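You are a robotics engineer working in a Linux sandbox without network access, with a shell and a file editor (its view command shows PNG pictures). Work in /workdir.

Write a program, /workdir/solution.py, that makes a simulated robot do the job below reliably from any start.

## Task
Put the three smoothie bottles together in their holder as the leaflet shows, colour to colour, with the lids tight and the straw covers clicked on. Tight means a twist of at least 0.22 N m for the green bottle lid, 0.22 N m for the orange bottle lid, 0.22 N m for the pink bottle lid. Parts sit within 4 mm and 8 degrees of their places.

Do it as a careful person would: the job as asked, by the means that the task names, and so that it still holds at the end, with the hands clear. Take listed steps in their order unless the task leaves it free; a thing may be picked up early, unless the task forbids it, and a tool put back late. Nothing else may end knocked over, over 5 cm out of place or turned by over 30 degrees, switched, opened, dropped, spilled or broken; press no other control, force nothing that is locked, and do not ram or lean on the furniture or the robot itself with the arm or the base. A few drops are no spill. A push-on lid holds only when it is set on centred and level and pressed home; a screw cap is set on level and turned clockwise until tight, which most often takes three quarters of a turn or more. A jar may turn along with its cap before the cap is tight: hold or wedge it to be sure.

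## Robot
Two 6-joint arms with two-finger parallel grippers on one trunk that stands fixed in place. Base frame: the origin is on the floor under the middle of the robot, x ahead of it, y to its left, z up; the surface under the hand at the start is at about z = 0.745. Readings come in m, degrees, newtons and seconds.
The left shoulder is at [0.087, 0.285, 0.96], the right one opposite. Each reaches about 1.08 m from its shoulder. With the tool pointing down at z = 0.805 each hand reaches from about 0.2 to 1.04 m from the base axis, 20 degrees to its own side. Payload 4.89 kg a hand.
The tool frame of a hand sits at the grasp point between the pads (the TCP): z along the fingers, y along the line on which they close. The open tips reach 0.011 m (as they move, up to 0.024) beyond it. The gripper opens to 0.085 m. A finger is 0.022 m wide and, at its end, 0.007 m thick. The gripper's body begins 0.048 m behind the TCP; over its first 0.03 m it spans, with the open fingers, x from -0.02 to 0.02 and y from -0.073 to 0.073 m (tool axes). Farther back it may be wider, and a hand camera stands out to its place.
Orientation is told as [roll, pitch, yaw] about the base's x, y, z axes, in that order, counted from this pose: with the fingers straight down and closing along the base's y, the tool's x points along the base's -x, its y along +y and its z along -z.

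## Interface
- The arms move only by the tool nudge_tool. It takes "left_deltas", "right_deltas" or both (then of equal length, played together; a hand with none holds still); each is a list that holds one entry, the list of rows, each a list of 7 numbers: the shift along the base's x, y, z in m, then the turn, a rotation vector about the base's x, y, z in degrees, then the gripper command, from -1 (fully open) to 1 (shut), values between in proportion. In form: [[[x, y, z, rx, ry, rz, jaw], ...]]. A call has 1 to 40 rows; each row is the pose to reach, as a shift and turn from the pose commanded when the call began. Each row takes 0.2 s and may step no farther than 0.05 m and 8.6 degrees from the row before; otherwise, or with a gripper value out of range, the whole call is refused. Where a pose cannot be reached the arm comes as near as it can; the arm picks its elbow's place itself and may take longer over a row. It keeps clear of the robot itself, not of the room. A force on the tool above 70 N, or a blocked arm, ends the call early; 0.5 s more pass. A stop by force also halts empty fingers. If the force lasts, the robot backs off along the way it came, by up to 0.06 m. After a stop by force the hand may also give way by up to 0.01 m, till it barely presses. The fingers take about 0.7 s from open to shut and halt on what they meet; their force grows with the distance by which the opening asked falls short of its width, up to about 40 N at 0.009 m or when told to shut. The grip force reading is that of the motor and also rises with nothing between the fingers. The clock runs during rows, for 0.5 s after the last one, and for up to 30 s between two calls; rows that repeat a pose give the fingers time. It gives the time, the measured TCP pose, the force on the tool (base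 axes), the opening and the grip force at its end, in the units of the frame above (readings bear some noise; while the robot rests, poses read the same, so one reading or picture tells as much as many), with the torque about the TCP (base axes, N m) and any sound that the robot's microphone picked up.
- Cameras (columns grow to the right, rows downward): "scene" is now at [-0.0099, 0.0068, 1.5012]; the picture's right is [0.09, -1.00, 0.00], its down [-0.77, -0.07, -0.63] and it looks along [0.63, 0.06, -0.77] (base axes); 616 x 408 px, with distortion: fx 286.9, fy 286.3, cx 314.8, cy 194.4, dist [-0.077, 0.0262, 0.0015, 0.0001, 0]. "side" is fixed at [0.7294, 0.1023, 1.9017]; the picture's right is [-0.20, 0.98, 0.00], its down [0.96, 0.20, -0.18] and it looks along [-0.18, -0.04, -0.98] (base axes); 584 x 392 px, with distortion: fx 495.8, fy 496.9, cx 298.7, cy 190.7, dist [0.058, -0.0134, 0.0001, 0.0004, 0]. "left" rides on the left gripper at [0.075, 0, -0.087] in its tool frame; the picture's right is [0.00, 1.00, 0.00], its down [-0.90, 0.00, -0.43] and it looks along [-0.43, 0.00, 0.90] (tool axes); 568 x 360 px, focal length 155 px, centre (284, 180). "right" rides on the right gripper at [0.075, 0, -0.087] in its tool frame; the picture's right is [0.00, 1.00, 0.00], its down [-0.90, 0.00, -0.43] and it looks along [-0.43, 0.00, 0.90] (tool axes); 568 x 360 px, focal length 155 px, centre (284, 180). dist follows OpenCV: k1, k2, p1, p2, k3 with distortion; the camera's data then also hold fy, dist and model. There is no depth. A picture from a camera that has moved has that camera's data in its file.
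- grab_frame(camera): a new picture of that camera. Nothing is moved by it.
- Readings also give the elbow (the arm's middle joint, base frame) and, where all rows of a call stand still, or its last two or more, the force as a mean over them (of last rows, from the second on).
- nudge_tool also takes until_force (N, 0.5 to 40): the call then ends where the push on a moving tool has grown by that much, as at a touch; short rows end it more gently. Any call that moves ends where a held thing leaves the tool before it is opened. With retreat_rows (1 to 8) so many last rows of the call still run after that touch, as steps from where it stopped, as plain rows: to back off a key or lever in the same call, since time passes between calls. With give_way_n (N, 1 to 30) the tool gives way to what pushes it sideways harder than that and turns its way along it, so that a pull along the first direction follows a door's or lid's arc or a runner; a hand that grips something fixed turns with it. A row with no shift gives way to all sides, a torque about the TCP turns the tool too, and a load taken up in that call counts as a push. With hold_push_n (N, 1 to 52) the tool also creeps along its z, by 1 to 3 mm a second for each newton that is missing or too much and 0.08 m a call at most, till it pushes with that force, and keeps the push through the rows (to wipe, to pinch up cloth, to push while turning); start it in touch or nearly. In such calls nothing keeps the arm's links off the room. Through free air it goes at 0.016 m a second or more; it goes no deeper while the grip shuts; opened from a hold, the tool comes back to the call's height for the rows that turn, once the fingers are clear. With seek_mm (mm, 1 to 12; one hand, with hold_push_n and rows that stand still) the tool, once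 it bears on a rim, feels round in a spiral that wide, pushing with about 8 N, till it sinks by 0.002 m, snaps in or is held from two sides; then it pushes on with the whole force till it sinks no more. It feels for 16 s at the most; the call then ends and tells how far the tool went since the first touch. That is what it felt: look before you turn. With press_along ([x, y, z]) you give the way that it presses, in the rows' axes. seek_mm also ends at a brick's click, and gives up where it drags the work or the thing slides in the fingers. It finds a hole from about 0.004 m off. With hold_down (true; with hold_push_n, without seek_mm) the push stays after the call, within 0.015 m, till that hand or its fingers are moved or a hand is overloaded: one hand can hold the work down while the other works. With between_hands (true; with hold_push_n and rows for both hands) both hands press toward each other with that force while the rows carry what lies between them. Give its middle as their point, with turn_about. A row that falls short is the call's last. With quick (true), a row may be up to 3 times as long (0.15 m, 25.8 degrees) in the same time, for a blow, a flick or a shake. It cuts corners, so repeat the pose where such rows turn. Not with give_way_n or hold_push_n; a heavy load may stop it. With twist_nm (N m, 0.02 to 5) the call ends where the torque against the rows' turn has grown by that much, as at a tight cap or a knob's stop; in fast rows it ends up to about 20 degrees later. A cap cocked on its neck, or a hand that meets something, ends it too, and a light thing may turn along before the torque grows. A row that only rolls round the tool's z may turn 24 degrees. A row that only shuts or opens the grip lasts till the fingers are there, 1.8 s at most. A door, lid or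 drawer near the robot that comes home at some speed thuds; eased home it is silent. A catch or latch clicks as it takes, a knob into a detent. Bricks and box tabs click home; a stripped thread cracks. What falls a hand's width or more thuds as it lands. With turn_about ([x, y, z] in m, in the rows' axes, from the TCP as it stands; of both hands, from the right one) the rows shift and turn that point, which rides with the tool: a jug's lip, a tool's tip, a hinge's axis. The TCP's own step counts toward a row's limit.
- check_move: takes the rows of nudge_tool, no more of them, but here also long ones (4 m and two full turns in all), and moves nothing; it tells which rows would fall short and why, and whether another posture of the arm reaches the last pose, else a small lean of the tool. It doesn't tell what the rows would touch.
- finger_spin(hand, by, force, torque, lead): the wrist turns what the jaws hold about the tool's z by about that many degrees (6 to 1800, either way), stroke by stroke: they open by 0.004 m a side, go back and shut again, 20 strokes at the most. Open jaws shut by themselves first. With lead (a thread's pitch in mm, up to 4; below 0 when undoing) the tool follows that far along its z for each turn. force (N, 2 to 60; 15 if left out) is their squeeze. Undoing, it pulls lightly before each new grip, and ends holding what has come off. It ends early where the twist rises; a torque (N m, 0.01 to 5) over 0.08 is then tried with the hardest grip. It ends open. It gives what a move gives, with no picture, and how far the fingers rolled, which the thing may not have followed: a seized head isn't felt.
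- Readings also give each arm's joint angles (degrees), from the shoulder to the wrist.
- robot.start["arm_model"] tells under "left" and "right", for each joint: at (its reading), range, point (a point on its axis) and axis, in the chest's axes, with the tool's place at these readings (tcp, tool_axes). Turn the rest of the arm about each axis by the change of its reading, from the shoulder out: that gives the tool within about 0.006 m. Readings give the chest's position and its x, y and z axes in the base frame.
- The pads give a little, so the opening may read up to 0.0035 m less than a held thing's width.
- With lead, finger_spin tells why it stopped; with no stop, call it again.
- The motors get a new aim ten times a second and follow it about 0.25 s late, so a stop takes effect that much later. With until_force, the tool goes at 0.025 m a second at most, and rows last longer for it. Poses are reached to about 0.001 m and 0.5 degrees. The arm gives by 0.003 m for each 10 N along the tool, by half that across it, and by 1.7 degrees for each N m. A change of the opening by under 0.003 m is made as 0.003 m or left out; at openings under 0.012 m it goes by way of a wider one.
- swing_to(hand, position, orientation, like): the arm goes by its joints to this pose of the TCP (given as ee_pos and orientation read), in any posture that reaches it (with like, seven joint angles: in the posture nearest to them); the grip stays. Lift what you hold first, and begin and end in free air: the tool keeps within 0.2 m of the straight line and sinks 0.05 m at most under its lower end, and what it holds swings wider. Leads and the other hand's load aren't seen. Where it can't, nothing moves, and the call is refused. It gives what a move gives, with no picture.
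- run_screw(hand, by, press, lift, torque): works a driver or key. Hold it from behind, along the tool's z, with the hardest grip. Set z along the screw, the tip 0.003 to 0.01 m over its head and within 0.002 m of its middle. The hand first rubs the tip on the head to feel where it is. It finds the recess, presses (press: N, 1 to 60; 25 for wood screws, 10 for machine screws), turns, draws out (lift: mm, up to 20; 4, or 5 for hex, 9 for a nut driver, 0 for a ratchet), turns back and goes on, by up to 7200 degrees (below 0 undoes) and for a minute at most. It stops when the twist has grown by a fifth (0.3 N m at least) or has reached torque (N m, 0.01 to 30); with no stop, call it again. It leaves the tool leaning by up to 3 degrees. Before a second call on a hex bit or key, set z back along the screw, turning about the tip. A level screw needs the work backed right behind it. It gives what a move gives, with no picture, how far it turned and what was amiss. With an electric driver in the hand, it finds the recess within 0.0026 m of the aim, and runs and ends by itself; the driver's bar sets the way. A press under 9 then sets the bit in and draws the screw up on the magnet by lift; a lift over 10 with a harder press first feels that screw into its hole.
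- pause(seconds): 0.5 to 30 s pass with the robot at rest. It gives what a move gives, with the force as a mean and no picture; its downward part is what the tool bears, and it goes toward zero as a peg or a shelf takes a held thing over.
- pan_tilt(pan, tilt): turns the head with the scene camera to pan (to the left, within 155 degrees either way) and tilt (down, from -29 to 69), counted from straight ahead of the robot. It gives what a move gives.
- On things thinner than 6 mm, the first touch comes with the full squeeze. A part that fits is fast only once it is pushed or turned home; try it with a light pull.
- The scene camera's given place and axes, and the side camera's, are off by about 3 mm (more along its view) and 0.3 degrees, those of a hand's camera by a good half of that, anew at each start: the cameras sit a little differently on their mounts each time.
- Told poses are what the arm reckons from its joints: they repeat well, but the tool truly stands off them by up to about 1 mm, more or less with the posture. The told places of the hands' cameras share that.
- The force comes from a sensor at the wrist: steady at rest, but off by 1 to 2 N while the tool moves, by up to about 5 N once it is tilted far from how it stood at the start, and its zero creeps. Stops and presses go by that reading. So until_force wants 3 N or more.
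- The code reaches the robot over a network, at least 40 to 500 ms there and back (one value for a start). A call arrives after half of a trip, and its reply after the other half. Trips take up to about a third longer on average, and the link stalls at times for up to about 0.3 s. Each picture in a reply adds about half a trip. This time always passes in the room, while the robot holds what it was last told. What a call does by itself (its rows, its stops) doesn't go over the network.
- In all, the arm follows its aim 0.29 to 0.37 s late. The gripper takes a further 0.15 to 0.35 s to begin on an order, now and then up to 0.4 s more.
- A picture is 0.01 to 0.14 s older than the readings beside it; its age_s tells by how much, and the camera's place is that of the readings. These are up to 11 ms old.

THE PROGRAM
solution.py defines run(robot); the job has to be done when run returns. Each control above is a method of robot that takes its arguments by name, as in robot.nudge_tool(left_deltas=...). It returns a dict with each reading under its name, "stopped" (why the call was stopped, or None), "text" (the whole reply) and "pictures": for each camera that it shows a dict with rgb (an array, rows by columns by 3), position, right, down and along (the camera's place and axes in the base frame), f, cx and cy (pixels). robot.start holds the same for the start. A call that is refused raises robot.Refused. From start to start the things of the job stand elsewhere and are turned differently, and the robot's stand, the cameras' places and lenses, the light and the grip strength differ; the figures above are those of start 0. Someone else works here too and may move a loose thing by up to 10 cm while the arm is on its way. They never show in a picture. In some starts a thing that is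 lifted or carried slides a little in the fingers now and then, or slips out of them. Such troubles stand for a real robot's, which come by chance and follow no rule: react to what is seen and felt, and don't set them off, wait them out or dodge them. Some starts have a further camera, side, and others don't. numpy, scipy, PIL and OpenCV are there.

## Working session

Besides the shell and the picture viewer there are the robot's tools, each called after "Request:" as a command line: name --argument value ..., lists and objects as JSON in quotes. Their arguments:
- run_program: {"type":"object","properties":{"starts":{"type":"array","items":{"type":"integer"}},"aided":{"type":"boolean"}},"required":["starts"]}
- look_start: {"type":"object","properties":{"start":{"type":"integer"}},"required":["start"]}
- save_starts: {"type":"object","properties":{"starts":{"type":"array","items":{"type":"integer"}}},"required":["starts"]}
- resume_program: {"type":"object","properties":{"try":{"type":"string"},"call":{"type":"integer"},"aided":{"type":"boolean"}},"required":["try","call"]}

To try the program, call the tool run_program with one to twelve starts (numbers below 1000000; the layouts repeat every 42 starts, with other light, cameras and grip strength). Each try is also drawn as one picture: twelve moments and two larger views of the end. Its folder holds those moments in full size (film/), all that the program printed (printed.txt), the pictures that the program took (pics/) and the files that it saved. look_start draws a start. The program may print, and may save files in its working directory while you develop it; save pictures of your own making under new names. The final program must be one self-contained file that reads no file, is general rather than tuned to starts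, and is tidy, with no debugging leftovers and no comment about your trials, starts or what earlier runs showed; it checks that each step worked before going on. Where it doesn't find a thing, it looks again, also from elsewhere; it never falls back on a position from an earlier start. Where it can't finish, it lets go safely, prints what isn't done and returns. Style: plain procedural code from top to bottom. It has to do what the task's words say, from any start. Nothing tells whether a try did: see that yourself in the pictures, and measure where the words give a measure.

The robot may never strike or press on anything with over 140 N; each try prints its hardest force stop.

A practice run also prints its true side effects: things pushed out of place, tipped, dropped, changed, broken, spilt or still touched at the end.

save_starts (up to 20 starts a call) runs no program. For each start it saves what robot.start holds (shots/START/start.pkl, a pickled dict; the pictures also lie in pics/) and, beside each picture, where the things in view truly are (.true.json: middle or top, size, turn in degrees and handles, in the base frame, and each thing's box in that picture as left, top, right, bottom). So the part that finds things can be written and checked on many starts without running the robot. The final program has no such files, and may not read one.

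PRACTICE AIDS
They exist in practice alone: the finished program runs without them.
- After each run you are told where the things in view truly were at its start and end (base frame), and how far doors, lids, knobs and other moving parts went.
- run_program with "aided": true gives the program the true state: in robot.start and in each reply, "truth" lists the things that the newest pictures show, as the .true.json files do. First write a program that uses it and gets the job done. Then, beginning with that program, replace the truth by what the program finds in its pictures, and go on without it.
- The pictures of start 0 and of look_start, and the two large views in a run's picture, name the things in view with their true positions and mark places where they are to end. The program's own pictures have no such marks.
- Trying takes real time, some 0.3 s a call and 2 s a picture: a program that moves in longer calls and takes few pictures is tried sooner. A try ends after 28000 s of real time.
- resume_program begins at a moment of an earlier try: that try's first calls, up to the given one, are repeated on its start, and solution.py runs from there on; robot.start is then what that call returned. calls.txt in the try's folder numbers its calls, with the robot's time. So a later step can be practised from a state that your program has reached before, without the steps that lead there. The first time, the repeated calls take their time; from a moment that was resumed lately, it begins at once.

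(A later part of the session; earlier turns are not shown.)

Request:
run_program --starts '[139,136,140,144,145,146,147,148,149,150,151,152]' --aided true

```text
start 139: the program ran to its end; ended at 1507 s after 805 calls; force stops 0; side effects: none; picture: runs/026_start139/film.png
truly, at the start (base frame, m): green smoothie bottle middle [0.523, -0.117, 0.819], turned 161.0 degrees; strainer insert middle [0.755, 0.224, 0.772], turned -30.0 degrees; steel straw middle [0.756, 0.025, 0.841], turned -90.0 degrees; orange smoothie bottle middle [0.627, 0.229, 0.819], turned 107.0 degrees; strainer insert middle [0.833, 0.264, 0.765], turned -16.0 degrees; steel straw middle [0.756, -0.03, 0.841], turned -90.0 degrees; pink smoothie bottle middle [0.656, 0.38, 0.807], turned 1.0 degrees; strainer insert middle [0.627, 0.306, 0.772], turned -150.0 degrees; steel straw middle [0.756, -0.085, 0.841], turned -90.0 degrees; green bottle lid middle [0.725, -0.404, 0.775], turned -44.0 degrees; green straw cover middle [0.701, -0.317, 0.771], turned -180.0 degrees; orange bottle lid middle [0.478, -0.276, 0.77], turned -36.0 degrees; orange straw cover middle [0.706, -0.021, 0.771], turned -62.0 degrees; pink bottle lid middle [0.661, -0.265, 0.775], turned -90.0 degrees; pink straw cover middle [0.81, -0.322, 0.77], turned 152.0 degrees; bottle holder middle [0.611, -0.03, 0.784], turned -90.0 degrees
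truly, at the end (base frame, m): green smoothie bottle middle [0.616, 0.056, 0.824], turned -96.0 degrees; strainer insert middle [0.616, 0.056, 0.879], turned 85.0 degrees; steel straw middle [0.616, 0.056, 0.85], turned 28.0 degrees; orange smoothie bottle middle [0.614, -0.029, 0.824], turned 175.0 degrees; strainer insert middle [0.615, -0.029, 0.879], turned 102.0 degrees; steel straw middle [0.612, -0.114, 0.85], turned -58.0 degrees; pink smoothie bottle middle [0.612, -0.114, 0.824], turned -5.0 degrees; strainer insert middle [0.613, -0.113, 0.879], turned -31.0 degrees; steel straw middle [0.614, -0.029, 0.85], turned 30.0 degrees; green bottle lid middle [0.616, 0.056, 0.893], turned 11.0 degrees; green straw cover middle [0.616, 0.056, 0.921], turned 11.0 degrees; orange bottle lid middle [0.614, -0.029, 0.893], turned -127.0 degrees; orange straw cover middle [0.614, -0.029, 0.921], turned 156.0 degrees; pink bottle lid middle [0.612, -0.114, 0.893], turned 143.0 degrees; pink straw cover middle [0.612, -0.114, 0.921], turned -179.0 degrees
Setback at 841 s: the right arm was stopped on its way.
Setback at 933 s: the left arm was stopped on its way.
Setback at 1168 s: the right arm was stopped on its way.
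fitted 15 setbacks 3  cpu 145

start 136: the program ran to its end; ended at 1696 s after 895 calls; force stops 0; side effects: none; picture: runs/026_start136/film.png
truly, at the start (base frame, m): green smoothie bottle middle [0.584, 0.155, 0.819], turned -68.0 degrees; strainer insert middle [0.364, 0.245, 0.772], turned -113.0 degrees; steel straw middle [0.556, 0.075, 0.841], turned -90.0 degrees; orange smoothie bottle middle [0.38, 0.39, 0.819], turned -49.0 degrees; strainer insert middle [0.56, 0.269, 0.772], turned -118.0 degrees; steel straw middle [0.556, 0.02, 0.841], turned -90.0 degrees; pink smoothie bottle middle [0.477, 0.367, 0.819], turned 74.0 degrees; strainer insert middle [0.302, 0.266, 0.772], turned 1.0 degrees; steel straw middle [0.556, -0.035, 0.841], turned -90.0 degrees; green bottle lid middle [0.421, -0.374, 0.771], turned 69.0 degrees; green straw cover middle [0.59, -0.293, 0.77], turned 111.0 degrees; orange bottle lid middle [0.285, -0.167, 0.772], turned 92.0 degrees; orange straw cover middle [0.49, -0.045, 0.77], turned -125.0 degrees; pink bottle lid middle [0.426, -0.214, 0.775], turned 89.0 degrees; pink straw cover middle [0.61, -0.235, 0.77], turned 123.0 degrees; bottle leaflet middle [0.756, 0.023, 0.878], turned -86.0 degrees
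truly, at the end (base frame, m): green smoothie bottle middle [0.414, 0.105, 0.824], turned 86.0 degrees; strainer insert middle [0.414, 0.105, 0.879], turned 28.0 degrees; steel straw middle [0.414, 0.105, 0.85], turned 141.0 degrees; orange smoothie bottle middle [0.411, 0.021, 0.824], turned -2.0 degrees; strainer insert middle [0.408, -0.064, 0.879], turned 3.0 degrees; steel straw middle [0.412, 0.02, 0.85], turned 45.0 degrees; pink smoothie bottle middle [0.408, -0.064, 0.824], turned -2.0 degrees; strainer insert middle [0.41, 0.021, 0.879], turned 119.0 degrees; steel straw middle [0.409, -0.065, 0.85], turned -90.0 degrees; green bottle lid middle [0.414, 0.105, 0.893], turned 178.0 degrees; green straw cover middle [0.414, 0.105, 0.921], turned -57.0 degrees; orange bottle lid middle [0.411, 0.021, 0.893], turned -7.0 degrees; orange straw cover middle [0.411, 0.021, 0.921], turned 85.0 degrees; pink bottle lid middle [0.408, -0.064, 0.893], turned 155.0 degrees; pink straw cover middle [0.408, -0.064, 0.921], turned 171.0 degrees; green towel middle [0.711, -0.518, 0.766], its own corners [[0.751, -0.607, 0.746], [0.676, -0.605, 0.749], [0.621, -0.576, 0.748], [0.749, -0.442, 0.747]], 21% lying open
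Setback at 806 s: the left arm was stopped on its way.
Setback at 935 s: the right arm was stopped on its way.
Setback at 1172 s: the right arm was stopped on its way.
Setback at 1406 s: the cover has slid in the fingers.
Setback at 1446 s: the cover has slid in the fingers.
fitted 15 setbacks 5  cpu 140

start 140: the program ran to its end; ended at 2214 s after 963 calls; force stops 0; side effects: none; picture: runs/026_start140/film.png
truly, at the start (base frame, m): green smoothie bottle middle [0.621, 0.11, 0.819], turned -168.0 degrees; strainer insert middle [0.651, 0.318, 0.772], turned -98.0 degrees; steel straw middle [0.656, 0.025, 0.841], turned -90.0 degrees; orange smoothie bottle middle [0.432, 0.218, 0.819], turned 2.0 degrees; strainer insert middle [0.564, 0.275, 0.772], turned 177.0 degrees; steel straw middle [0.656, -0.03, 0.841], turned -90.0 degrees; pink smoothie bottle middle [0.816, 0.329, 0.772], turned 105.0 degrees; strainer insert middle [0.403, 0.329, 0.772], turned 47.0 degrees; steel straw middle [0.656, -0.085, 0.841], turned -90.0 degrees; green bottle lid middle [0.537, -0.429, 0.77], turned 15.0 degrees; green straw cover middle [0.632, -0.355, 0.77], turned 127.0 degrees; orange bottle lid middle [0.372, -0.245, 0.769], turned -59.0 degrees; orange straw cover middle [0.704, -0.141, 0.77], turned -130.0 degrees; pink bottle lid middle [0.566, -0.248, 0.775], turned 11.0 degrees; pink straw cover middle [0.753, -0.303, 0.758], turned -160.0 degrees; bottle holder middle [0.511, -0.03, 0.784], turned -90.0 degrees
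truly, at the end (base frame, m): green smoothie bottle middle [0.514, 0.057, 0.824], turned -2.0 degrees; steel straw middle [0.516, 0.057, 0.85], turned 28.0 degrees; orange smoothie bottle middle [0.513, -0.028, 0.824], turned 90.0 degrees; strainer insert middle [0.515, 0.057, 0.879], turned 42.0 degrees; steel straw middle [0.515, -0.028, 0.85], turned -158.0 degrees; pink smoothie bottle middle [0.511, -0.113, 0.824], turned -1.0 degrees; strainer insert middle [0.513, -0.028, 0.879], turned 174.0 degrees; steel straw middle [0.512, -0.113, 0.85], turned 37.0 degrees; green bottle lid middle [0.514, 0.057, 0.893], turned 123.0 degrees; green straw cover middle [0.514, 0.057, 0.921], turned -110.0 degrees; orange bottle lid middle [0.513, -0.028, 0.893], turned 36.0 degrees; orange straw cover middle [0.513, -0.028, 0.921], turned -160.0 degrees; pink bottle lid middle [0.511, -0.113, 0.893], turned -90.0 degrees; pink straw cover middle [0.511, -0.113, 0.921], turned 133.0 degrees
Setback at 1045 s: the right arm was stopped on its way.
Setback at 1160 s: the right arm was stopped on its way.
Setback at 1257 s: the straw is not where it was.
Setback at 1279 s: the straw is not where it was.
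Setback at 1300 s: the straw is not where it was.
Setback at 1474 s: the straw is not where it was.
Setback at 1508 s: the fingers did not get the straw.
Setback at 1540 s: the fingers did not get the straw.
Setback at 1754 s: the cover is not where it was.
Setback at 1834 s: the right arm was stopped on its way.
fitted 15 setbacks 10  cpu 232

start 144: the program ran to its end; ended at 1443 s after 789 calls; force stops 0; side effects: none; picture: runs/026_start144/film.png
truly, at the start (base frame, m): green smoothie bottle middle [0.501, 0.158, 0.819], turned 89.0 degrees; strainer insert middle [0.429, 0.352, 0.772], turned -137.0 degrees; steel straw middle [0.556, 0.075, 0.841], turned -90.0 degrees; orange smoothie bottle middle [0.481, 0.255, 0.819], turned -97.0 degrees; strainer insert middle [0.336, 0.436, 0.764], turned 10.0 degrees; steel straw middle [0.556, 0.02, 0.841], turned -90.0 degrees; pink smoothie bottle middle [0.328, 0.29, 0.819], turned 169.0 degrees; strainer insert middle [0.511, 0.431, 0.76], turned 9.0 degrees; steel straw middle [0.556, -0.035, 0.841], turned -90.0 degrees; green bottle lid middle [0.371, -0.341, 0.775], turned -68.0 degrees; green straw cover middle [0.253, -0.326, 0.758], turned 47.0 degrees; orange bottle lid middle [0.274, -0.206, 0.769], turned 139.0 degrees; orange straw cover middle [0.563, 0.117, 0.77], turned -80.0 degrees; pink bottle lid middle [0.431, -0.192, 0.775], turned 162.0 degrees; pink straw cover middle [0.586, -0.188, 0.771], turned 25.0 degrees; bottle holder middle [0.411, 0.02, 0.784], turned -90.0 degrees
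truly, at the end (base frame, m): green smoothie bottle middle [0.38, 0.106, 0.824], turned -95.0 degrees; strainer insert middle [0.38, 0.105, 0.879], turned 95.0 degrees; steel straw middle [0.38, 0.105, 0.85], turned 29.0 degrees; orange smoothie bottle middle [0.378, 0.021, 0.824], turned -95.0 degrees; strainer insert middle [0.378, 0.021, 0.879], turned -46.0 degrees; steel straw middle [0.378, 0.019, 0.85], turned 134.0 degrees; pink smoothie bottle middle [0.377, -0.064, 0.824], turned -93.0 degrees; strainer insert middle [0.377, -0.064, 0.879], turned 123.0 degrees; steel straw middle [0.376, -0.065, 0.85], turned 151.0 degrees; green bottle lid middle [0.38, 0.106, 0.893], turned -135.0 degrees; green straw cover middle [0.38, 0.106, 0.921], turned 36.0 degrees; orange bottle lid middle [0.378, 0.021, 0.893], turned -7.0 degrees; orange straw cover middle [0.378, 0.021, 0.921], turned -105.0 degrees; pink bottle lid middle [0.377, -0.064, 0.893], turned -99.0 degrees; pink straw cover middle [0.377, -0.064, 0.921], turned 49.0 degrees; green towel middle [0.711, -0.518, 0.766], its own corners [[0.751, -0.607, 0.746], [0.676, -0.605, 0.749], [0.621, -0.576, 0.748], [0.749, -0.442, 0.747]], 21% lying open
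Setback at 689 s: the lid has moved.
Setback at 701 s: the lid is not where it was.
Setback at 869 s: the left arm was stopped on its way.
Setback at 1302 s: the right arm was stopped on its way.
fitted 15 setbacks 4  cpu 139

start 145: the program ran to its end; ended at 2223 s after 1044 calls; force stops 0; side effects: go straw1 on the floor; picture: runs/026_start145/film.png
truly, at the start (base frame, m): green smoothie bottle middle [0.74, 0.163, 0.819], turned 105.0 degrees; strainer insert middle [0.522, 0.343, 0.772], turned 94.0 degrees; steel straw middle [0.706, 0.075, 0.841], turned -90.0 degrees; orange smoothie bottle middle [0.538, 0.26, 0.819], turned 168.0 degrees; strainer insert middle [0.678, 0.37, 0.772], turned -84.0 degrees; steel straw middle [0.706, 0.02, 0.841], turned -90.0 degrees; pink smoothie bottle middle [0.842, 0.448, 0.772], turned -75.0 degrees; strainer insert middle [0.584, 0.434, 0.76], turned 5.0 degrees; steel straw middle [0.706, -0.035, 0.841], turned -90.0 degrees; green bottle lid middle [0.517, -0.266, 0.775], turned 146.0 degrees; green straw cover middle [0.748, -0.342, 0.77], turned 89.0 degrees; orange bottle lid middle [0.427, -0.052, 0.77], turned -47.0 degrees; orange straw cover middle [0.655, -0.102, 0.771], turned -140.0 degrees; pink bottle lid middle [0.611, -0.215, 0.775], turned -90.0 degrees; pink straw cover middle [0.673, -0.206, 0.771], turned -54.0 degrees; bottle holder middle [0.561, 0.02, 0.784], turned -90.0 degrees
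truly, at the end (base frame, m): green smoothie bottle middle [0.533, 0.108, 0.824], turned -95.0 degrees; strainer insert middle [0.533, 0.107, 0.879], turned -148.0 degrees; steel straw middle [0.26, -0.044, 0.004], turned 59.0 degrees; orange smoothie bottle middle [0.531, 0.022, 0.824], turned 179.0 degrees; strainer insert middle [0.531, 0.022, 0.879], turned 44.0 degrees; steel straw middle [0.534, 0.108, 0.85], turned 148.0 degrees; pink smoothie bottle middle [0.53, -0.063, 0.824], turned -1.0 degrees; strainer insert middle [0.53, -0.063, 0.879], turned 125.0 degrees; steel straw middle [0.53, 0.022, 0.85], turned 154.0 degrees; green bottle lid middle [0.533, 0.108, 0.893], turned 79.0 degrees; green straw cover middle [0.533, 0.108, 0.921], turned 157.0 degrees; orange bottle lid middle [0.531, 0.022, 0.893], turned 46.0 degrees; orange straw cover middle [0.531, 0.022, 0.921], turned 55.0 degrees; pink bottle lid middle [0.53, -0.063, 0.893], turned -177.0 degrees; pink straw cover middle [0.673, -0.205, 0.771], turned -54.0 degrees
Setback at 215 s: the bottle has moved.
Setback at 232 s: the bottle is not where it was.
Setback at 974 s: the left arm was stopped on its way.
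Setback at 1073 s: the left arm was stopped on its way.
Setback at 1453 s: the straw does not sit in its place.
Setback at 1474 s: the straw is not where it was.
Setback at 1524 s: a straw is not to be found.
Setback at 1628 s: the straw has moved.
Setback at 1658 s: the straw has moved.
Setback at 1684 s: the straw has moved.
Setback at 1712 s: the straw has moved.
Setback at 1761 s: the straw has moved.
Setback at 1784 s: the straw has moved.
Setback at 1835 s: the straw has moved.
Setback at 1887 s: the straw has moved.
Setback at 1912 s: the straw has moved.
Setback at 1942 s: the fingers did not get the straw.
Setback at 2155 s: the cover has slid in the fingers.
Not done: the straw at the pink pocket.
Not done: the cover at the pink pocket.
fitted 13 setbacks 18  cpu 211

start 146: the program ran to its end; ended at 1858 s after 897 calls; force stops 0; side effects: none; picture: runs/026_start146/film.png
truly, at the start (base frame, m): green smoothie bottle middle [0.373, 0.175, 0.819], turned -91.0 degrees; strainer insert middle [0.504, 0.431, 0.764], turned 39.0 degrees; steel straw middle [0.606, 0.075, 0.841], turned -90.0 degrees; orange smoothie bottle middle [0.577, 0.301, 0.819], turned 99.0 degrees; strainer insert middle [0.348, 0.386, 0.772], turned -102.0 degrees; steel straw middle [0.606, 0.02, 0.841], turned -90.0 degrees; pink smoothie bottle middle [0.749, 0.358, 0.772], turned 86.0 degrees; strainer insert middle [0.428, 0.346, 0.772], turned -26.0 degrees; steel straw middle [0.606, -0.035, 0.841], turned -90.0 degrees; green bottle lid middle [0.35, -0.313, 0.775], turned 135.0 degrees; green straw cover middle [0.492, -0.237, 0.77], turned 147.0 degrees; orange bottle lid middle [0.354, -0.198, 0.775], turned 0.0 degrees; orange straw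 cover middle [0.37, -0.132, 0.77], turned 69.0 degrees; pink bottle lid middle [0.335, -0.069, 0.772], turned 151.0 degrees; pink straw cover middle [0.749, -0.189, 0.759], turned 34.0 degrees; cork board middle [0.506, 0.02, 0.773], turned -90.0 degrees
truly, at the end (base frame, m): green smoothie bottle middle [0.467, 0.107, 0.824], turned 88.0 degrees; strainer insert middle [0.458, -0.062, 0.879], turned 152.0 degrees; steel straw middle [0.46, -0.061, 0.85], turned 60.0 degrees; orange smoothie bottle middle [0.463, 0.022, 0.824], turned 87.0 degrees; strainer insert middle [0.462, 0.022, 0.879], turned 25.0 degrees; steel straw middle [0.468, 0.106, 0.85], turned 32.0 degrees; pink smoothie bottle middle [0.459, -0.062, 0.824], turned -2.0 degrees; strainer insert middle [0.467, 0.106, 0.879], turned 87.0 degrees; steel straw middle [0.464, 0.021, 0.85], turned 156.0 degrees; green bottle lid middle [0.467, 0.107, 0.893], turned 69.0 degrees; green straw cover middle [0.489, -0.236, 0.77], turned 160.0 degrees; orange bottle lid middle [0.463, 0.022, 0.893], turned 63.0 degrees; orange straw cover middle [0.463, 0.022, 0.921], turned -119.0 degrees; pink bottle lid middle [0.459, -0.062, 0.893], turned 79.0 degrees; pink straw cover middle [0.459, -0.062, 0.921], turned 47.0 degrees
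Setback at 380 s: the strainer has moved.
Setback at 800 s: the left arm was stopped on its way.
Setback at 884 s: the fingers did not get the straw.
Setback at 918 s: the left arm was stopped on its way.
Setback at 1168 s: a straw is not to be found.
Setback at 1242 s: a straw is not to be found.
Setback at 1335 s: the straw is not where it was.
Setback at 1352 s: the straw is not where it was.
Setback at 1381 s: the fingers did not get the straw.
Setback at 1399 s: the straw has moved.
Setback at 1412 s: the straw is not where it was.
Setback at 1429 s: the straw is not where it was.
Setback at 1448 s: the straw is not where it was.
Setback at 1498 s: a straw is not to be found.
Setback at 1636 s: the cover has slid in the fingers.
Not done: the straw at the green pocket.
Not done: the cover at the green pocket.
fitted 13 setbacks 15  cpu 307

start 147: the program ran to its end; ended at 1901 s after 945 calls; force stops 0; side effects: none; picture: runs/026_start147/film.png
truly, at the start (base frame, m): green smoothie bottle middle [0.647, 0.084, 0.819], turned 90.0 degrees; strainer insert middle [0.496, 0.195, 0.772], turned -90.0 degrees; steel straw middle [0.656, 0.025, 0.841], turned -90.0 degrees; orange smoothie bottle middle [0.603, 0.217, 0.819], turned 68.0 degrees; strainer insert middle [0.423, 0.194, 0.772], turned 64.0 degrees; steel straw middle [0.656, -0.03, 0.841], turned -90.0 degrees; pink smoothie bottle middle [0.658, 0.348, 0.819], turned -146.0 degrees; strainer insert middle [0.439, 0.38, 0.764], turned -1.0 degrees; steel straw middle [0.656, -0.085, 0.841], turned -90.0 degrees; green bottle lid middle [0.588, -0.346, 0.775], turned -62.0 degrees; green straw cover middle [0.491, -0.376, 0.771], turned 149.0 degrees; orange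 bottle lid middle [0.403, -0.233, 0.775], turned -131.0 degrees; orange straw cover middle [0.591, -0.069, 0.771], turned 172.0 degrees; pink bottle lid middle [0.559, -0.247, 0.775], turned 31.0 degrees; pink straw cover middle [0.707, -0.237, 0.77], turned -26.0 degrees; bottle holder middle [0.511, -0.03, 0.784], turned -90.0 degrees
truly, at the end (base frame, m): green smoothie bottle middle [0.514, 0.057, 0.824], turned -2.0 degrees; strainer insert middle [0.51, -0.028, 0.879], turned 119.0 degrees; steel straw middle [0.514, 0.057, 0.85], turned 43.0 degrees; orange smoothie bottle middle [0.511, -0.028, 0.824], turned -1.0 degrees; strainer insert middle [0.514, 0.057, 0.879], turned -68.0 degrees; steel straw middle [0.512, -0.028, 0.85], turned 149.0 degrees; pink smoothie bottle middle [0.508, -0.114, 0.824], turned 179.0 degrees; strainer insert middle [0.508, -0.114, 0.879], turned -68.0 degrees; steel straw middle [0.509, -0.115, 0.85], turned 159.0 degrees; green bottle lid middle [0.514, 0.057, 0.893], turned -6.0 degrees; green straw cover middle [0.514, 0.057, 0.921], turned -59.0 degrees; orange bottle lid middle [0.511, -0.028, 0.893], turned -62.0 degrees; orange straw cover middle [0.511, -0.028, 0.921], turned 147.0 degrees; pink bottle lid middle [0.508, -0.114, 0.893], turned -176.0 degrees; pink straw cover middle [0.508, -0.114, 0.921], turned -35.0 degrees
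Setback at 208 s: the left arm was stopped on its way.
Setback at 288 s: the left hand was stopped while it rose.
Setback at 573 s: the strainer has slid in the fingers.
Setback at 664 s: the strainer has slid in the fingers.
Setback at 828 s: the lid is not where it was.
Setback at 1046 s: the lid has slid in the fingers.
Setback at 1194 s: the left arm was stopped on its way.
Setback at 1482 s: the right arm was stopped on its way.
Setback at 1741 s: the cover has slid in the fingers.
fitted 15 setbacks 9  cpu 156

start 148: the program ran to its end; ended at 1919 s after 919 calls; force stops 0; side effects: none; picture: runs/026_start148/film.png
truly, at the start (base frame, m): green smoothie bottle middle [0.504, 0.066, 0.819], turned -174.0 degrees; strainer insert middle [0.41, 0.476, 0.765], turned 2.0 degrees; steel straw middle [0.556, 0.125, 0.841], turned -90.0 degrees; orange smoothie bottle middle [0.537, 0.482, 0.807], turned 106.0 degrees; strainer insert middle [0.359, 0.442, 0.772], turned -46.0 degrees; steel straw middle [0.556, 0.07, 0.841], turned -90.0 degrees; pink smoothie bottle middle [0.461, 0.351, 0.819], turned 17.0 degrees; strainer insert middle [0.379, 0.356, 0.772], turned -38.0 degrees; steel straw middle [0.556, 0.015, 0.841], turned -90.0 degrees; green bottle lid middle [0.374, -0.267, 0.775], turned 85.0 degrees; green straw cover middle [0.46, -0.17, 0.771], turned 104.0 degrees; orange bottle lid middle [0.374, -0.154, 0.775], turned 115.0 degrees; orange straw cover middle [0.49, 0.173, 0.771], turned -82.0 degrees; pink bottle lid middle [0.276, 0.007, 0.77], turned -89.0 degrees; pink straw cover middle [0.66, -0.147, 0.758], turned 39.0 degrees; bottle leaflet middle [0.761, 0.081, 0.878], turned -92.0 degrees
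truly, at the end (base frame, m): green smoothie bottle middle [0.408, 0.149, 0.824], turned -93.0 degrees; strainer insert middle [0.395, -0.02, 0.879], turned 110.0 degrees; steel straw middle [0.409, 0.15, 0.85], turned 53.0 degrees; orange smoothie bottle middle [0.401, 0.065, 0.824], turned 85.0 degrees; strainer insert middle [0.4, 0.064, 0.879], turned 66.0 degrees; steel straw middle [0.401, 0.065, 0.85], turned 146.0 degrees; pink smoothie bottle middle [0.395, -0.02, 0.824], turned -7.0 degrees; strainer insert middle [0.408, 0.149, 0.879], turned -34.0 degrees; steel straw middle [0.396, -0.02, 0.85], turned 39.0 degrees; green bottle lid middle [0.408, 0.149, 0.893], turned 126.0 degrees; green straw cover middle [0.408, 0.149, 0.921], turned -101.0 degrees; orange bottle lid middle [0.401, 0.065, 0.893], turned -179.0 degrees; orange straw cover middle [0.401, 0.065, 0.921], turned -4.0 degrees; pink bottle lid middle [0.395, -0.02, 0.893], turned 107.0 degrees; pink straw cover middle [0.395, -0.02, 0.921], turned -90.0 degrees; green towel middle [0.711, -0.468, 0.766], its own corners [[0.752, -0.556, 0.746], [0.676, -0.555, 0.749], [0.621, -0.526, 0.748], [0.749, -0.392, 0.747]], 21% lying open
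Setback at 356 s: the strainer has slid in the fingers.
Setback at 545 s: the strainer has slid in the fingers.
Setback at 1107 s: the left arm was stopped on its way.
Setback at 1205 s: the left arm was stopped on its way.
Setback at 1445 s: the right arm was stopped on its way.
Setback at 1720 s: the cover has slid in the fingers.
fitted 15 setbacks 6  cpu 137

start 149: the program ran to its end; ended at 2937 s after 1099 calls; force stops 0; side effects: none; picture: runs/026_start149/film.png
truly, at the start (base frame, m): green smoothie bottle middle [0.617, 0.216, 0.819], turned 51.0 degrees; strainer insert middle [0.46, 0.297, 0.772], turned -168.0 degrees; steel straw middle [0.656, 0.125, 0.841], turned -90.0 degrees; orange smoothie bottle middle [0.665, 0.486, 0.807], turned -174.0 degrees; strainer insert middle [0.644, 0.395, 0.772], turned -61.0 degrees; steel straw middle [0.656, 0.07, 0.841], turned -90.0 degrees; pink smoothie bottle middle [0.793, 0.404, 0.772], turned 104.0 degrees; strainer insert middle [0.559, 0.369, 0.772], turned 126.0 degrees; steel straw middle [0.656, 0.015, 0.841], turned -90.0 degrees; green bottle lid middle [0.531, -0.277, 0.775], turned -128.0 degrees; green straw cover middle [0.443, -0.233, 0.771], turned -167.0 degrees; orange bottle lid middle [0.38, -0.205, 0.77], turned 172.0 degrees; orange straw cover middle [0.588, -0.002, 0.771], turned -66.0 degrees; pink bottle lid middle [0.561, -0.165, 0.775], turned -90.0 degrees; pink straw cover middle [0.67, -0.094, 0.771], turned 44.0 degrees; bottle holder middle [0.511, 0.07, 0.784], turned -90.0 degrees
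truly, at the end (base frame, m): green smoothie bottle middle [0.513, 0.157, 0.824], turned 174.0 degrees; strainer insert middle [0.513, 0.157, 0.879], turned -48.0 degrees; steel straw middle [0.571, 0.044, 0.761], turned -7.0 degrees; orange smoothie bottle middle [0.512, 0.072, 0.824], turned 174.0 degrees; strainer insert middle [0.511, -0.012, 0.879], turned 53.0 degrees; steel straw middle [0.745, 0.048, 0.749], turned -169.0 degrees; pink smoothie bottle middle [0.511, -0.013, 0.824], turned 174.0 degrees; strainer insert middle [0.512, 0.073, 0.879], turned -122.0 degrees; steel straw middle [0.512, 0.072, 0.85], turned 29.0 degrees; green bottle lid middle [0.513, 0.157, 0.893], turned -92.0 degrees; green straw cover middle [0.443, -0.232, 0.771], turned -168.0 degrees; orange bottle lid middle [0.512, 0.072, 0.893], turned 37.0 degrees; orange straw cover middle [0.512, 0.072, 0.921], turned 122.0 degrees; pink bottle lid middle [0.511, -0.013, 0.893], turned -32.0 degrees; pink straw cover middle [0.67, -0.094, 0.771], turned 44.0 degrees
Setback at 251 s: the bottle has moved.
Setback at 272 s: the bottle is not where it was.
Setback at 1112 s: the left arm was stopped on its way.
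Setback at 1221 s: the left arm was stopped on its way.
Setback at 1313 s: the straw is not where it was.
Setback at 1423 s: there is no room to take the straw.
Setback at 1477 s: there is no room to take the straw.
Setback at 1530 s: there is no room to take the straw.
Setback at 1584 s: there is no room to take the straw.
Setback at 1637 s: there is no room to take the straw.
Setback at 1691 s: there is no room to take the straw.
Setback at 1744 s: there is no room to take the straw.
Setback at 1798 s: there is no room to take the straw.
Setback at 1850 s: there is no room to take the straw.
Setback at 1905 s: there is no room to take the straw.
Setback at 1958 s: there is no room to take the straw.
Setback at 2012 s: there is no room to take the straw.
Setback at 2065 s: there is no room to take the straw.
Setback at 2119 s: there is no room to take the straw.
Setback at 2172 s: there is no room to take the straw.
Setback at 2226 s: there is no room to take the straw.
Setback at 2279 s: there is no room to take the straw.
Setback at 2333 s: there is no room to take the straw.
Setback at 2385 s: there is no room to take the straw.
Setback at 2439 s: there is no room to take the straw.
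Setback at 2492 s: there is no room to take the straw.
Setback at 2546 s: there is no room to take the straw.
Setback at 2599 s: there is no room to take the straw.
Setback at 2758 s: the cover has slid in the fingers.
Setback at 2823 s: the left arm was stopped on its way.
Not done: the straw at the green pocket.
Not done: the straw at the pink pocket.
Not done: the cover at the green pocket.
Not done: the cover at the pink pocket.
fitted 11 setbacks 30  cpu 238

start 150: the program ran to its end; ended at 1866 s after 966 calls; force stops 0; side effects: none; picture: runs/026_start150/film.png
truly, at the start (base frame, m): green smoothie bottle middle [0.42, 0.041, 0.819], turned 54.0 degrees; strainer insert middle [0.733, 0.188, 0.765], turned -77.0 degrees; steel straw middle [0.656, -0.025, 0.841], turned -90.0 degrees; orange smoothie bottle middle [0.587, 0.206, 0.819], turned 153.0 degrees; strainer insert middle [0.376, 0.175, 0.76], turned -4.0 degrees; steel straw middle [0.656, -0.08, 0.841], turned -90.0 degrees; pink smoothie bottle middle [0.426, 0.396, 0.772], turned -3.0 degrees; strainer insert middle [0.493, 0.14, 0.772], turned 27.0 degrees; steel straw middle [0.656, -0.135, 0.841], turned -90.0 degrees; green bottle lid middle [0.455, -0.478, 0.77], turned -114.0 degrees; green straw cover middle [0.428, -0.367, 0.77], turned -131.0 degrees; orange bottle lid middle [0.385, -0.222, 0.772], turned 100.0 degrees; orange straw cover middle [0.631, 0.015, 0.77], turned -81.0 degrees; pink bottle lid middle [0.735, -0.405, 0.77], turned -39.0 degrees; pink straw cover middle [0.632, -0.298, 0.77], turned -45.0 degrees; bottle holder middle [0.511, -0.08, 0.784], turned -90.0 degrees
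truly, at the end (base frame, m): green smoothie bottle middle [0.516, 0.008, 0.824], turned 178.0 degrees; strainer insert middle [0.51, -0.161, 0.879], turned -136.0 degrees; steel straw middle [0.512, -0.076, 0.85], turned -137.0 degrees; orange smoothie bottle middle [0.512, -0.077, 0.824], turned 178.0 degrees; strainer insert middle [0.512, -0.077, 0.879], turned 114.0 degrees; steel straw middle [0.516, 0.007, 0.85], turned 133.0 degrees; pink smoothie bottle middle [0.509, -0.162, 0.824], turned 175.0 degrees; strainer insert middle [0.516, 0.009, 0.879], turned 142.0 degrees; steel straw middle [0.51, -0.161, 0.85], turned 150.0 degrees; green bottle lid middle [0.516, 0.008, 0.893], turned -124.0 degrees; green straw cover middle [0.516, 0.008, 0.921], turned 85.0 degrees; orange bottle lid middle [0.512, -0.077, 0.893], turned -43.0 degrees; orange straw cover middle [0.512, -0.077, 0.921], turned -50.0 degrees; pink bottle lid middle [0.509, -0.162, 0.893], turned -155.0 degrees; pink straw cover middle [0.509, -0.162, 0.921], turned -141.0 degrees
Setback at 875 s: the right arm was stopped on its way.
Setback at 969 s: the right arm was stopped on its way.
Setback at 1081 s: the straw has slipped.
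Setback at 1454 s: the right arm was stopped on its way.
Setback at 1615 s: the left arm was stopped on its way.
fitted 15 setbacks 5  cpu 193

start 151: the program ran to its end; ended at 2144 s after 968 calls; force stops 0; side effects: none; picture: runs/026_start151/film.png
truly, at the start (base frame, m): green smoothie bottle middle [0.71, 0.194, 0.819], turned 61.0 degrees; strainer insert middle [0.453, 0.348, 0.772], turned 132.0 degrees; steel straw middle [0.706, 0.125, 0.841], turned -90.0 degrees; orange smoothie bottle middle [0.46, 0.54, 0.772], turned -168.0 degrees; strainer insert middle [0.57, 0.475, 0.76], turned -78.0 degrees; steel straw middle [0.706, 0.07, 0.841], turned -90.0 degrees; pink smoothie bottle middle [0.628, 0.542, 0.772], turned 9.0 degrees; strainer insert middle [0.62, 0.294, 0.772], turned -166.0 degrees; steel straw middle [0.706, 0.015, 0.841], turned -90.0 degrees; green bottle lid middle [0.477, -0.201, 0.775], turned 43.0 degrees; green straw cover middle [0.576, -0.348, 0.758], turned -124.0 degrees; orange bottle lid middle [0.633, -0.162, 0.775], turned 20.0 degrees; orange straw cover middle [0.643, 0.169, 0.77], turned 5.0 degrees; pink bottle lid middle [0.435, -0.08, 0.772], turned -58.0 degrees; pink straw cover middle [0.711, -0.122, 0.77], turned -40.0 degrees; bottle holder middle [0.561, 0.07, 0.784], turned -90.0 degrees
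truly, at the end (base frame, m): green smoothie bottle middle [0.566, 0.159, 0.824], turned 87.0 degrees; strainer insert middle [0.562, 0.073, 0.879], turned -103.0 degrees; steel straw middle [0.567, 0.158, 0.85], turned 28.0 degrees; orange smoothie bottle middle [0.563, 0.074, 0.824], turned 88.0 degrees; strainer insert middle [0.559, -0.012, 0.879], turned 31.0 degrees; steel straw middle [0.562, 0.075, 0.85], turned 61.0 degrees; pink smoothie bottle middle [0.56, -0.012, 0.824], turned 85.0 degrees; strainer insert middle [0.566, 0.159, 0.879], turned -55.0 degrees; steel straw middle [0.561, -0.011, 0.85], turned 114.0 degrees; green bottle lid middle [0.566, 0.159, 0.893], turned -30.0 degrees; green straw cover middle [0.566, 0.159, 0.921], turned -45.0 degrees; orange bottle lid middle [0.563, 0.074, 0.893], turned -66.0 degrees; orange straw cover middle [0.563, 0.074, 0.921], turned 145.0 degrees; pink bottle lid middle [0.56, -0.012, 0.893], turned 0.0 degrees; pink straw cover middle [0.56, -0.012, 0.921], turned -114.0 degrees
Setback at 1086 s: the left arm was stopped on its way.
Setback at 1404 s: the left arm was stopped on its way.
Setback at 1647 s: the right arm was stopped on its way.
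Setback at 1885 s: the cover has slid in the fingers.
Setback at 1931 s: the cover has slid in the fingers.
Setback at 2076 s: the cover has slid in the fingers.
fitted 15 setbacks 6  cpu 154

start 152: the program ran to its end; ended at 1523 s after 843 calls; force stops 0; side effects: none; picture: runs/026_start152/film.png
truly, at the start (base frame, m): green smoothie bottle middle [0.632, 0.098, 0.819], turned -175.0 degrees; strainer insert middle [0.667, 0.383, 0.76], turned 116.0 degrees; steel straw middle [0.656, 0.025, 0.841], turned -90.0 degrees; orange smoothie bottle middle [0.64, 0.199, 0.819], turned -141.0 degrees; strainer insert middle [0.546, 0.387, 0.764], turned -3.0 degrees; steel straw middle [0.656, -0.03, 0.841], turned -90.0 degrees; pink smoothie bottle middle [0.452, 0.337, 0.819], turned -71.0 degrees; strainer insert middle [0.471, 0.254, 0.772], turned 141.0 degrees; steel straw middle [0.656, -0.085, 0.841], turned -90.0 degrees; green bottle lid middle [0.434, -0.42, 0.772], turned 175.0 degrees; green straw cover middle [0.498, -0.459, 0.759], turned -78.0 degrees; orange bottle lid middle [0.494, -0.267, 0.775], turned 84.0 degrees; orange straw cover middle [0.646, -0.132, 0.771], turned -94.0 degrees; pink bottle lid middle [0.379, -0.283, 0.77], turned -153.0 degrees; pink straw cover middle [0.673, -0.195, 0.771], turned -63.0 degrees; bottle holder middle [0.511, -0.03, 0.784], turned -90.0 degrees
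truly, at the end (base frame, m): green smoothie bottle middle [0.515, 0.058, 0.824], turned -92.0 degrees; strainer insert middle [0.511, -0.113, 0.879], turned -120.0 degrees; steel straw middle [0.512, -0.115, 0.85], turned -87.0 degrees; orange smoothie bottle middle [0.512, -0.027, 0.824], turned -91.0 degrees; strainer insert middle [0.512, -0.028, 0.879], turned -99.0 degrees; steel straw middle [0.516, 0.058, 0.85], turned 125.0 degrees; pink smoothie bottle middle [0.511, -0.113, 0.824], turned -92.0 degrees; strainer insert middle [0.515, 0.057, 0.879], turned -91.0 degrees; steel straw middle [0.514, -0.027, 0.85], turned 146.0 degrees; green bottle lid middle [0.515, 0.058, 0.893], turned -55.0 degrees; green straw cover middle [0.515, 0.058, 0.921], turned -166.0 degrees; orange bottle lid middle [0.512, -0.027, 0.893], turned -2.0 degrees; orange straw cover middle [0.512, -0.027, 0.921], turned -175.0 degrees; pink bottle lid middle [0.511, -0.113, 0.893], turned 55.0 degrees; pink straw cover middle [0.511, -0.113, 0.921], turned 125.0 degrees
Setback at 789 s: the left arm was stopped on its way.
Setback at 881 s: the right arm was stopped on its way.
Setback at 1254 s: the right arm was stopped on its way.
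Setback at 1364 s: the cover has slid in the fingers.
fitted 15 setbacks 4  cpu 152
```

```bash
cd /workdir; grep -A4 "pull_holder" runs/026_start*/log.txt | grep -v "before grasp\|> advance" | cut -c1-260; awk '$1>=440' runs/026_start146/log.txt | grep -v '  text' | sed -n 1,110p | cut -c1-170
```

```text
runs/026_start136/log.txt: 541 1041.8 > pull_holder
runs/026_start136/log.txt- 547 1055.9 gripped lid 0.0517 27.8 [-0.6, -0.3, 0.5]
runs/026_start136/log.txt- 549 1059.8 pulled [-0.02979342  0.00094868  0.00811673] None [1.7, 3.1, 3.6] [0.44, -0.03, -0.03]
--
runs/026_start140/log.txt: 589 1363.7 > pull_holder
runs/026_start140/log.txt- 594 1374.5 gripped lid 0.052 38.6 [-0.4, -0.6, 0.7]
runs/026_start140/log.txt- 596 1379.0 pulled [-0.02831114 -0.00122475  0.00881673] None [4.3, -4.8, 6.1] [-0.66, -0.38, 0.04]
--
runs/026_start140/log.txt: 717 1670.3 > pull_holder
runs/026_start140/log.txt- 722 1681.3 gripped lid 0.052 38.7 [0.1, -1.2, 0.5]
runs/026_start140/log.txt- 724 1686.0 pulled [-0.0299572  -0.00169097  0.00651673] None [1.7, -3.4, 2.2] [-0.34, 0.12, 0.04]
--
runs/026_start144/log.txt: 114  222.8 > pull_holder
runs/026_start144/log.txt- 119  230.8 gripped bottle 0.0424 27.5 [-0.8, 1.0, 5.5]
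runs/026_start144/log.txt- 121  234.4 pulled [-0.03097623 -0.00054398  0.00571673] None [-2.4, 0.7, -0.4] [-0.01, 0.22, 0.02]
--
runs/026_start145/log.txt: 166  365.9 > pull_holder
runs/026_start145/log.txt- 171  375.8 gripped bottle 0.0428 28.8 [-1.8, -0.3, 4.9]
runs/026_start145/log.txt- 173  379.9 pulled [-0.03062091  0.00029732  0.00571673] None [-2.7, 0.4, -0.1] [0.01, 0.28, -0.01]
--
runs/026_start146/log.txt: 555 1100.1 > pull_holder
runs/026_start146/log.txt- 560 1110.0 gripped lid 0.0515 41.6 [-0.3, -1.3, 0.2]
runs/026_start146/log.txt- 562 1113.8 pulled [-0.02987233  0.00090976  0.00621673] None [-0.5, 2.9, 1.2] [0.19, 0.18, 0.13]
--
runs/026_start147/log.txt: 666 1349.3 > pull_holder
runs/026_start147/log.txt- 671 1358.7 gripped lid 0.0513 27.5 [0.7, 1.2, 0.9]
runs/026_start147/log.txt- 673 1362.7 pulled [-0.0289115  -0.00125616  0.00691673] None [1.6, -1.9, 2.1] [-0.45, -0.01, 0.02]
--
runs/026_start148/log.txt: 478 1016.9 > pull_holder
runs/026_start148/log.txt- 484 1031.7 gripped lid 0.0516 38.3 [-0.1, 0.5, 0.8]
runs/026_start148/log.txt- 486 1035.9 pulled [-0.03028671  0.00054988  0.00611673] None [0.8, 1.7, 0.2] [0.13, 0.08, -0.1]
--
runs/026_start150/log.txt: 653 1295.7 > pull_holder
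runs/026_start150/log.txt- 658 1304.0 gripped lid 0.0522 42.6 [0.1, -0.6, 0.7]
runs/026_start150/log.txt- 660 1307.7 pulled [-0.02909834  0.00017212  0.00741673] None [2.1, -2.0, 4.9] [0.03, 0.05, 0.08]
--
runs/026_start151/log.txt: 413  921.2 > pull_holder
runs/026_start151/log.txt- 419  936.6 gripped lid 0.0517 26.8 [0.2, -0.3, -0.8]
runs/026_start151/log.txt- 421  941.0 pulled [-0.02998433  0.00093833  0.00761673] None [0.7, 0.5, 2.4] [0.09, 0.02, 0.18]
--
runs/026_start152/log.txt: 598 1088.6 > pull_holder
runs/026_start152/log.txt- 604 1102.6 gripped lid 0.052 35.2 [-0.6, 0.1, 0.3]
runs/026_start152/log.txt- 606 1106.2 pulled [-0.02949512 -0.000681    0.00731673] None [1.2, -2.3, 4.0] [-0.29, -0.18, 0.06]
 445  871.9 studied straw None left 3 [0.5078 0.1771 0.7682] 90 0.61 dz 0.0
 447  875.7 before grasp straw [-0.6 -0.2  0. ] 0.64 lean 30 0.024
 450  882.4 gripped straw 0.0 32.0 [-1.3, 2.2, 9.8]
 451  884.4 SETBACK advance straw green the fingers did not get the straw | None
 451  884.4 > advance straw green
 460  899.6 studied straw None left 4 [0.6066 0.02   0.841 ] 0 0.58 dz 5.5
 462  901.3 before grasp straw [-2.4 -2.9  0. ] 0.74 lean 0 0.024
 465  906.9 gripped straw 0.0077 42.0 [-0.8, 0.3, 0.7]
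 469  912.6 holder [-0.2 -0.6  0. ] -2.3 0.42
 469  912.6 aim straw [0.4666 0.1078 0.8925] 0.71 [-0.6  3.1  0. ] 0.1
 470  915.1 RELEASE straw [0.467 0.107 1.029] 0
 472  917.8 SETBACK advance straw green the left arm was stopped on its way | None
 472  917.8 > advance straw orange
 472  917.8 LOST straw [0.467 0.107 1.029]
 489  940.8 holder [-0.5  1.1  0. ] -2.3 0.37
 498  960.0 holder [0.9 1.2 0. ] -2.3 0.32
 498  960.0 at seat straw end 4 [0.5 0.1 0. ] 0.0 0.06
 498  960.0 > advance straw orange
 507 1005.0 studied straw None right 4 [ 0.6066 -0.0341  0.841 ] 0 0.62 dz -0.5
 509 1006.7 before grasp straw [-0.5 -0.3  0. ] 0.62 lean 0 0.024
 512 1012.6 gripped straw 0.0077 41.5 [-0.4, 0.4, -0.4]
 516 1019.4 holder [-0.6  1.7  0. ] -2.2 0.37
 516 1019.4 aim straw [0.4634 0.0236 0.8925] 0.74 [-0.4  2.1  0. ] 0.1
 523 1037.9 lowered straw (0, 0) True -0.1 [-0.3, 0.4, -0.4]
 527 1042.1 at seat straw end 1 [-1.4 -1.4  0. ] 0.0 0.86
 527 1042.1 > advance straw pink
 536 1060.4 studied straw None left 4 [0.5038 0.1729 0.761 ] 90 0.54 dz 5.4
 538 1065.3 before grasp straw [-0.2  3.6  0. ] 0.55 lean 30 0.024
 541 1071.7 gripped straw 0.008 41.7 [-0.1, 1.7, 3.0]
 545 1078.5 holder [0.4 1.5 0. ] -2.8 0.31
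 545 1078.5 aim straw [ 0.4588 -0.0631  0.8925] 0.6 [-1.1 -1.4  0. ] -0.5
 551 1095.3 lowered straw (0, 0) True -0.6 [-0.5, 0.2, -0.4]
 555 1100.1 at seat straw end 1 [4.1 1.7 0. ] 0.0 0.84
 555 1100.1 > pull_holder
 557 1103.9 before grasp lid [ 4.2 -1.4  0. ] 0.36 lean 0 0.068
 560 1110.0 gripped lid 0.0515 41.6 [-0.3, -1.3, 0.2]
 562 1113.8 pulled [-0.02987233  0.00090976  0.00621673] None [-0.5, 2.9, 1.2] [0.19, 0.18, 0.13]
 566 1118.9 > advance straw green
 583 1142.5 holder [28.9 -5.3  0. ] -2.4 0.32
 592 1168.1 holder [ 0.  -0.2  0. ] -2.6 0.33
 592 1168.1 at seat straw end 4 [-1.1  1.8  0. ] 0.0 0.25
 592 1168.1 SETBACK advance straw green a straw is not to be found | None
 592 1168.1 > advance straw green
 610 1223.6 holder [0.  1.4 0. ] -2.4 0.36
 619 1241.6 holder [-0.  -1.6  0. ] -2.7 0.33
 619 1241.6 at seat straw end 4 [-2.9  1.6  0. ] 0.0 0.27
 619 1241.6 SETBACK advance straw green a straw is not to be found | None
 619 1241.6 > advance straw green
 636 1291.0 holder [-0.3  1.1  0. ] -2.4 0.36
 645 1310.6 holder [ 0.3 -1.   0. ] -2.8 0.33
 645 1310.6 at seat straw end 4 [-3.1  1.3  0. ] 0.0 0.24
 645 1310.6 found straw None [0.627 0.027 0.879] 18 0.4 candidates
 645 1310.6 > advance straw green
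 653 1334.7 studied straw None left 4 [0.6265 0.0384 0.9207] 14 0.07 dz 0.0
 653 1334.7 found straw None [0.649 0.005 0.879] 28 0.28 candidates
 653 1334.7 SETBACK advance straw green the straw is not where it was | None
 653 1334.7 > advance straw green
 661 1352.0 studied straw None left 4 [ 0.6482 -0.0046  0.8537] 27 0.21 dz 0.0
 661 1352.0 found straw None [0.627 0.005 0.844] 30 0.33 candidates
 661 1352.0 SETBACK advance straw green the straw is not where it was | None
 661 1352.0 > advance straw green
 669 1369.4 studied straw None left 4 [0.6183 0.0363 0.8857] 32 0.27 dz 0.0
 671 1373.0 before grasp straw [-4.8 -1.4  0. ] 0.14 lean 13 0.024
 674 1379.2 gripped straw 0.0 31.1 [-0.1, 0.5, 0.1]
 675 1380.9 SETBACK advance straw green the fingers did not get the straw | None
 675 1380.9 > advance straw green
 684 1395.4 studied straw None left 4 [0.6181 0.0392 0.8982] 27 0.24 dz 0.0
 686 1398.7 before grasp straw [-8.3  4.4  0. ] 0.04 lean 18 0.024
 686 1398.7 SETBACK advance straw green the straw has moved | None
 686 1398.7 > advance straw green
 694 1412.0 studied straw None left 4 [0.6188 0.0354 0.9007] 23 0.19 dz 0.0
 694 1412.0 found straw None [0.645 0.014 0.891] 28 0.32 candidates
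 694 1412.0 SETBACK advance straw green the straw is not where it was | None
 694 1412.0 > advance straw green
 702 1429.3 studied straw None left 4 [0.6416 0.0021 0.8607] 25 0.17 dz 0.0
 702 1429.3 found straw None [0.627 0.024 0.843] 34 0.33 candidates
 702 1429.3 SETBACK advance straw green the straw is not where it was | None
 702 1429.3 > advance straw green
 710 1447.5 studied straw None left 4 [0.6206 0.0579 0.88  ] 34 0.18 dz 0.0
 710 1447.5 SETBACK advance straw green the straw is not where it was | None
 710 1447.5 > advance straw green
 727 1479.9 holder [-0.6  0.4  0. ] -2.6 0.31
 736 1498.3 holder [ 0.5 -0.1  0. ] -2.7 0.32
 736 1498.3 at seat straw end 4 [-2.8  1.2  0. ] 0.0 0.25
 736 1498.3 SETBACK advance straw green a straw is not to be found | None
 736 1498.3 > advance cover orange
 745 1541.0 studied cover orange right 4 [ 0.3703 -0.1269  0.7709] 89 0.79 dz 0.6
 747 1544.4 before grasp cover [ 0.1 -0.9  0. ] 0.94 lean 0 0.043
 750 1551.3 gripped cover 0.0264 41.9 [-0.3, 1.7, 0.0]
 755 1563.8 set down 1.0
 758 1568.0 > advance cover orange
 766 1582.2 studied cover orange right 4 [ 0.4258 -0.3214  0.7712] 88 0.78 dz -0.3
 768 1584.9 before grasp cover [ 0.3 -0.2  0. ] 0.95 lean 38 0.043
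 771 1591.2 gripped cover 0.0259 41.9 [-0.1, 2.8, -0.2]
 775 1600.8 set down 0.5
 778 1604.8 > advance cover orange
 786 1619.5 studied cover orange right 4 [ 0.425  -0.3208  0.779 ] 0 0.83 dz 1.0
 788 1622.4 before grasp cover [ 0.4 -0.2  0. ] 0.94 lean 0 0.043
 791 1627.9 gripped cover 0.0264 41.6 [-0.1, 1.9, -1.3]
 795 1635.6 in hand cover 6.0 12.3 0.68
 795 1635.6 SETBACK advance cover orange the cover has slid in the fingers | None
 795 1635.6 > advance cover orange
 796 1638.4 RELEASE cover [0.625 0.199 0.804] 0
 798 1641.3 LOST cover [0.625 0.199 0.804]
 816 1672.3 holder [-0.1  2.   0. ] -2.3 0.35
 825 1691.5 holder [ 0.1 -1.1  0. ] -2.8 0.32
 825 1691.5 at seat cover 4 [ 1.1 -8.5 -6. ] 13.5 0.2
 825 1691.5 found cover orange [0.623 0.197 0.779] 0 0.85 candidates
 825 1691.5 > advance cover orange
 833 1732.2 studied cover orange left 4 [0.6235 0.1969 0.779 ] 0 0.8 dz 5.3
```

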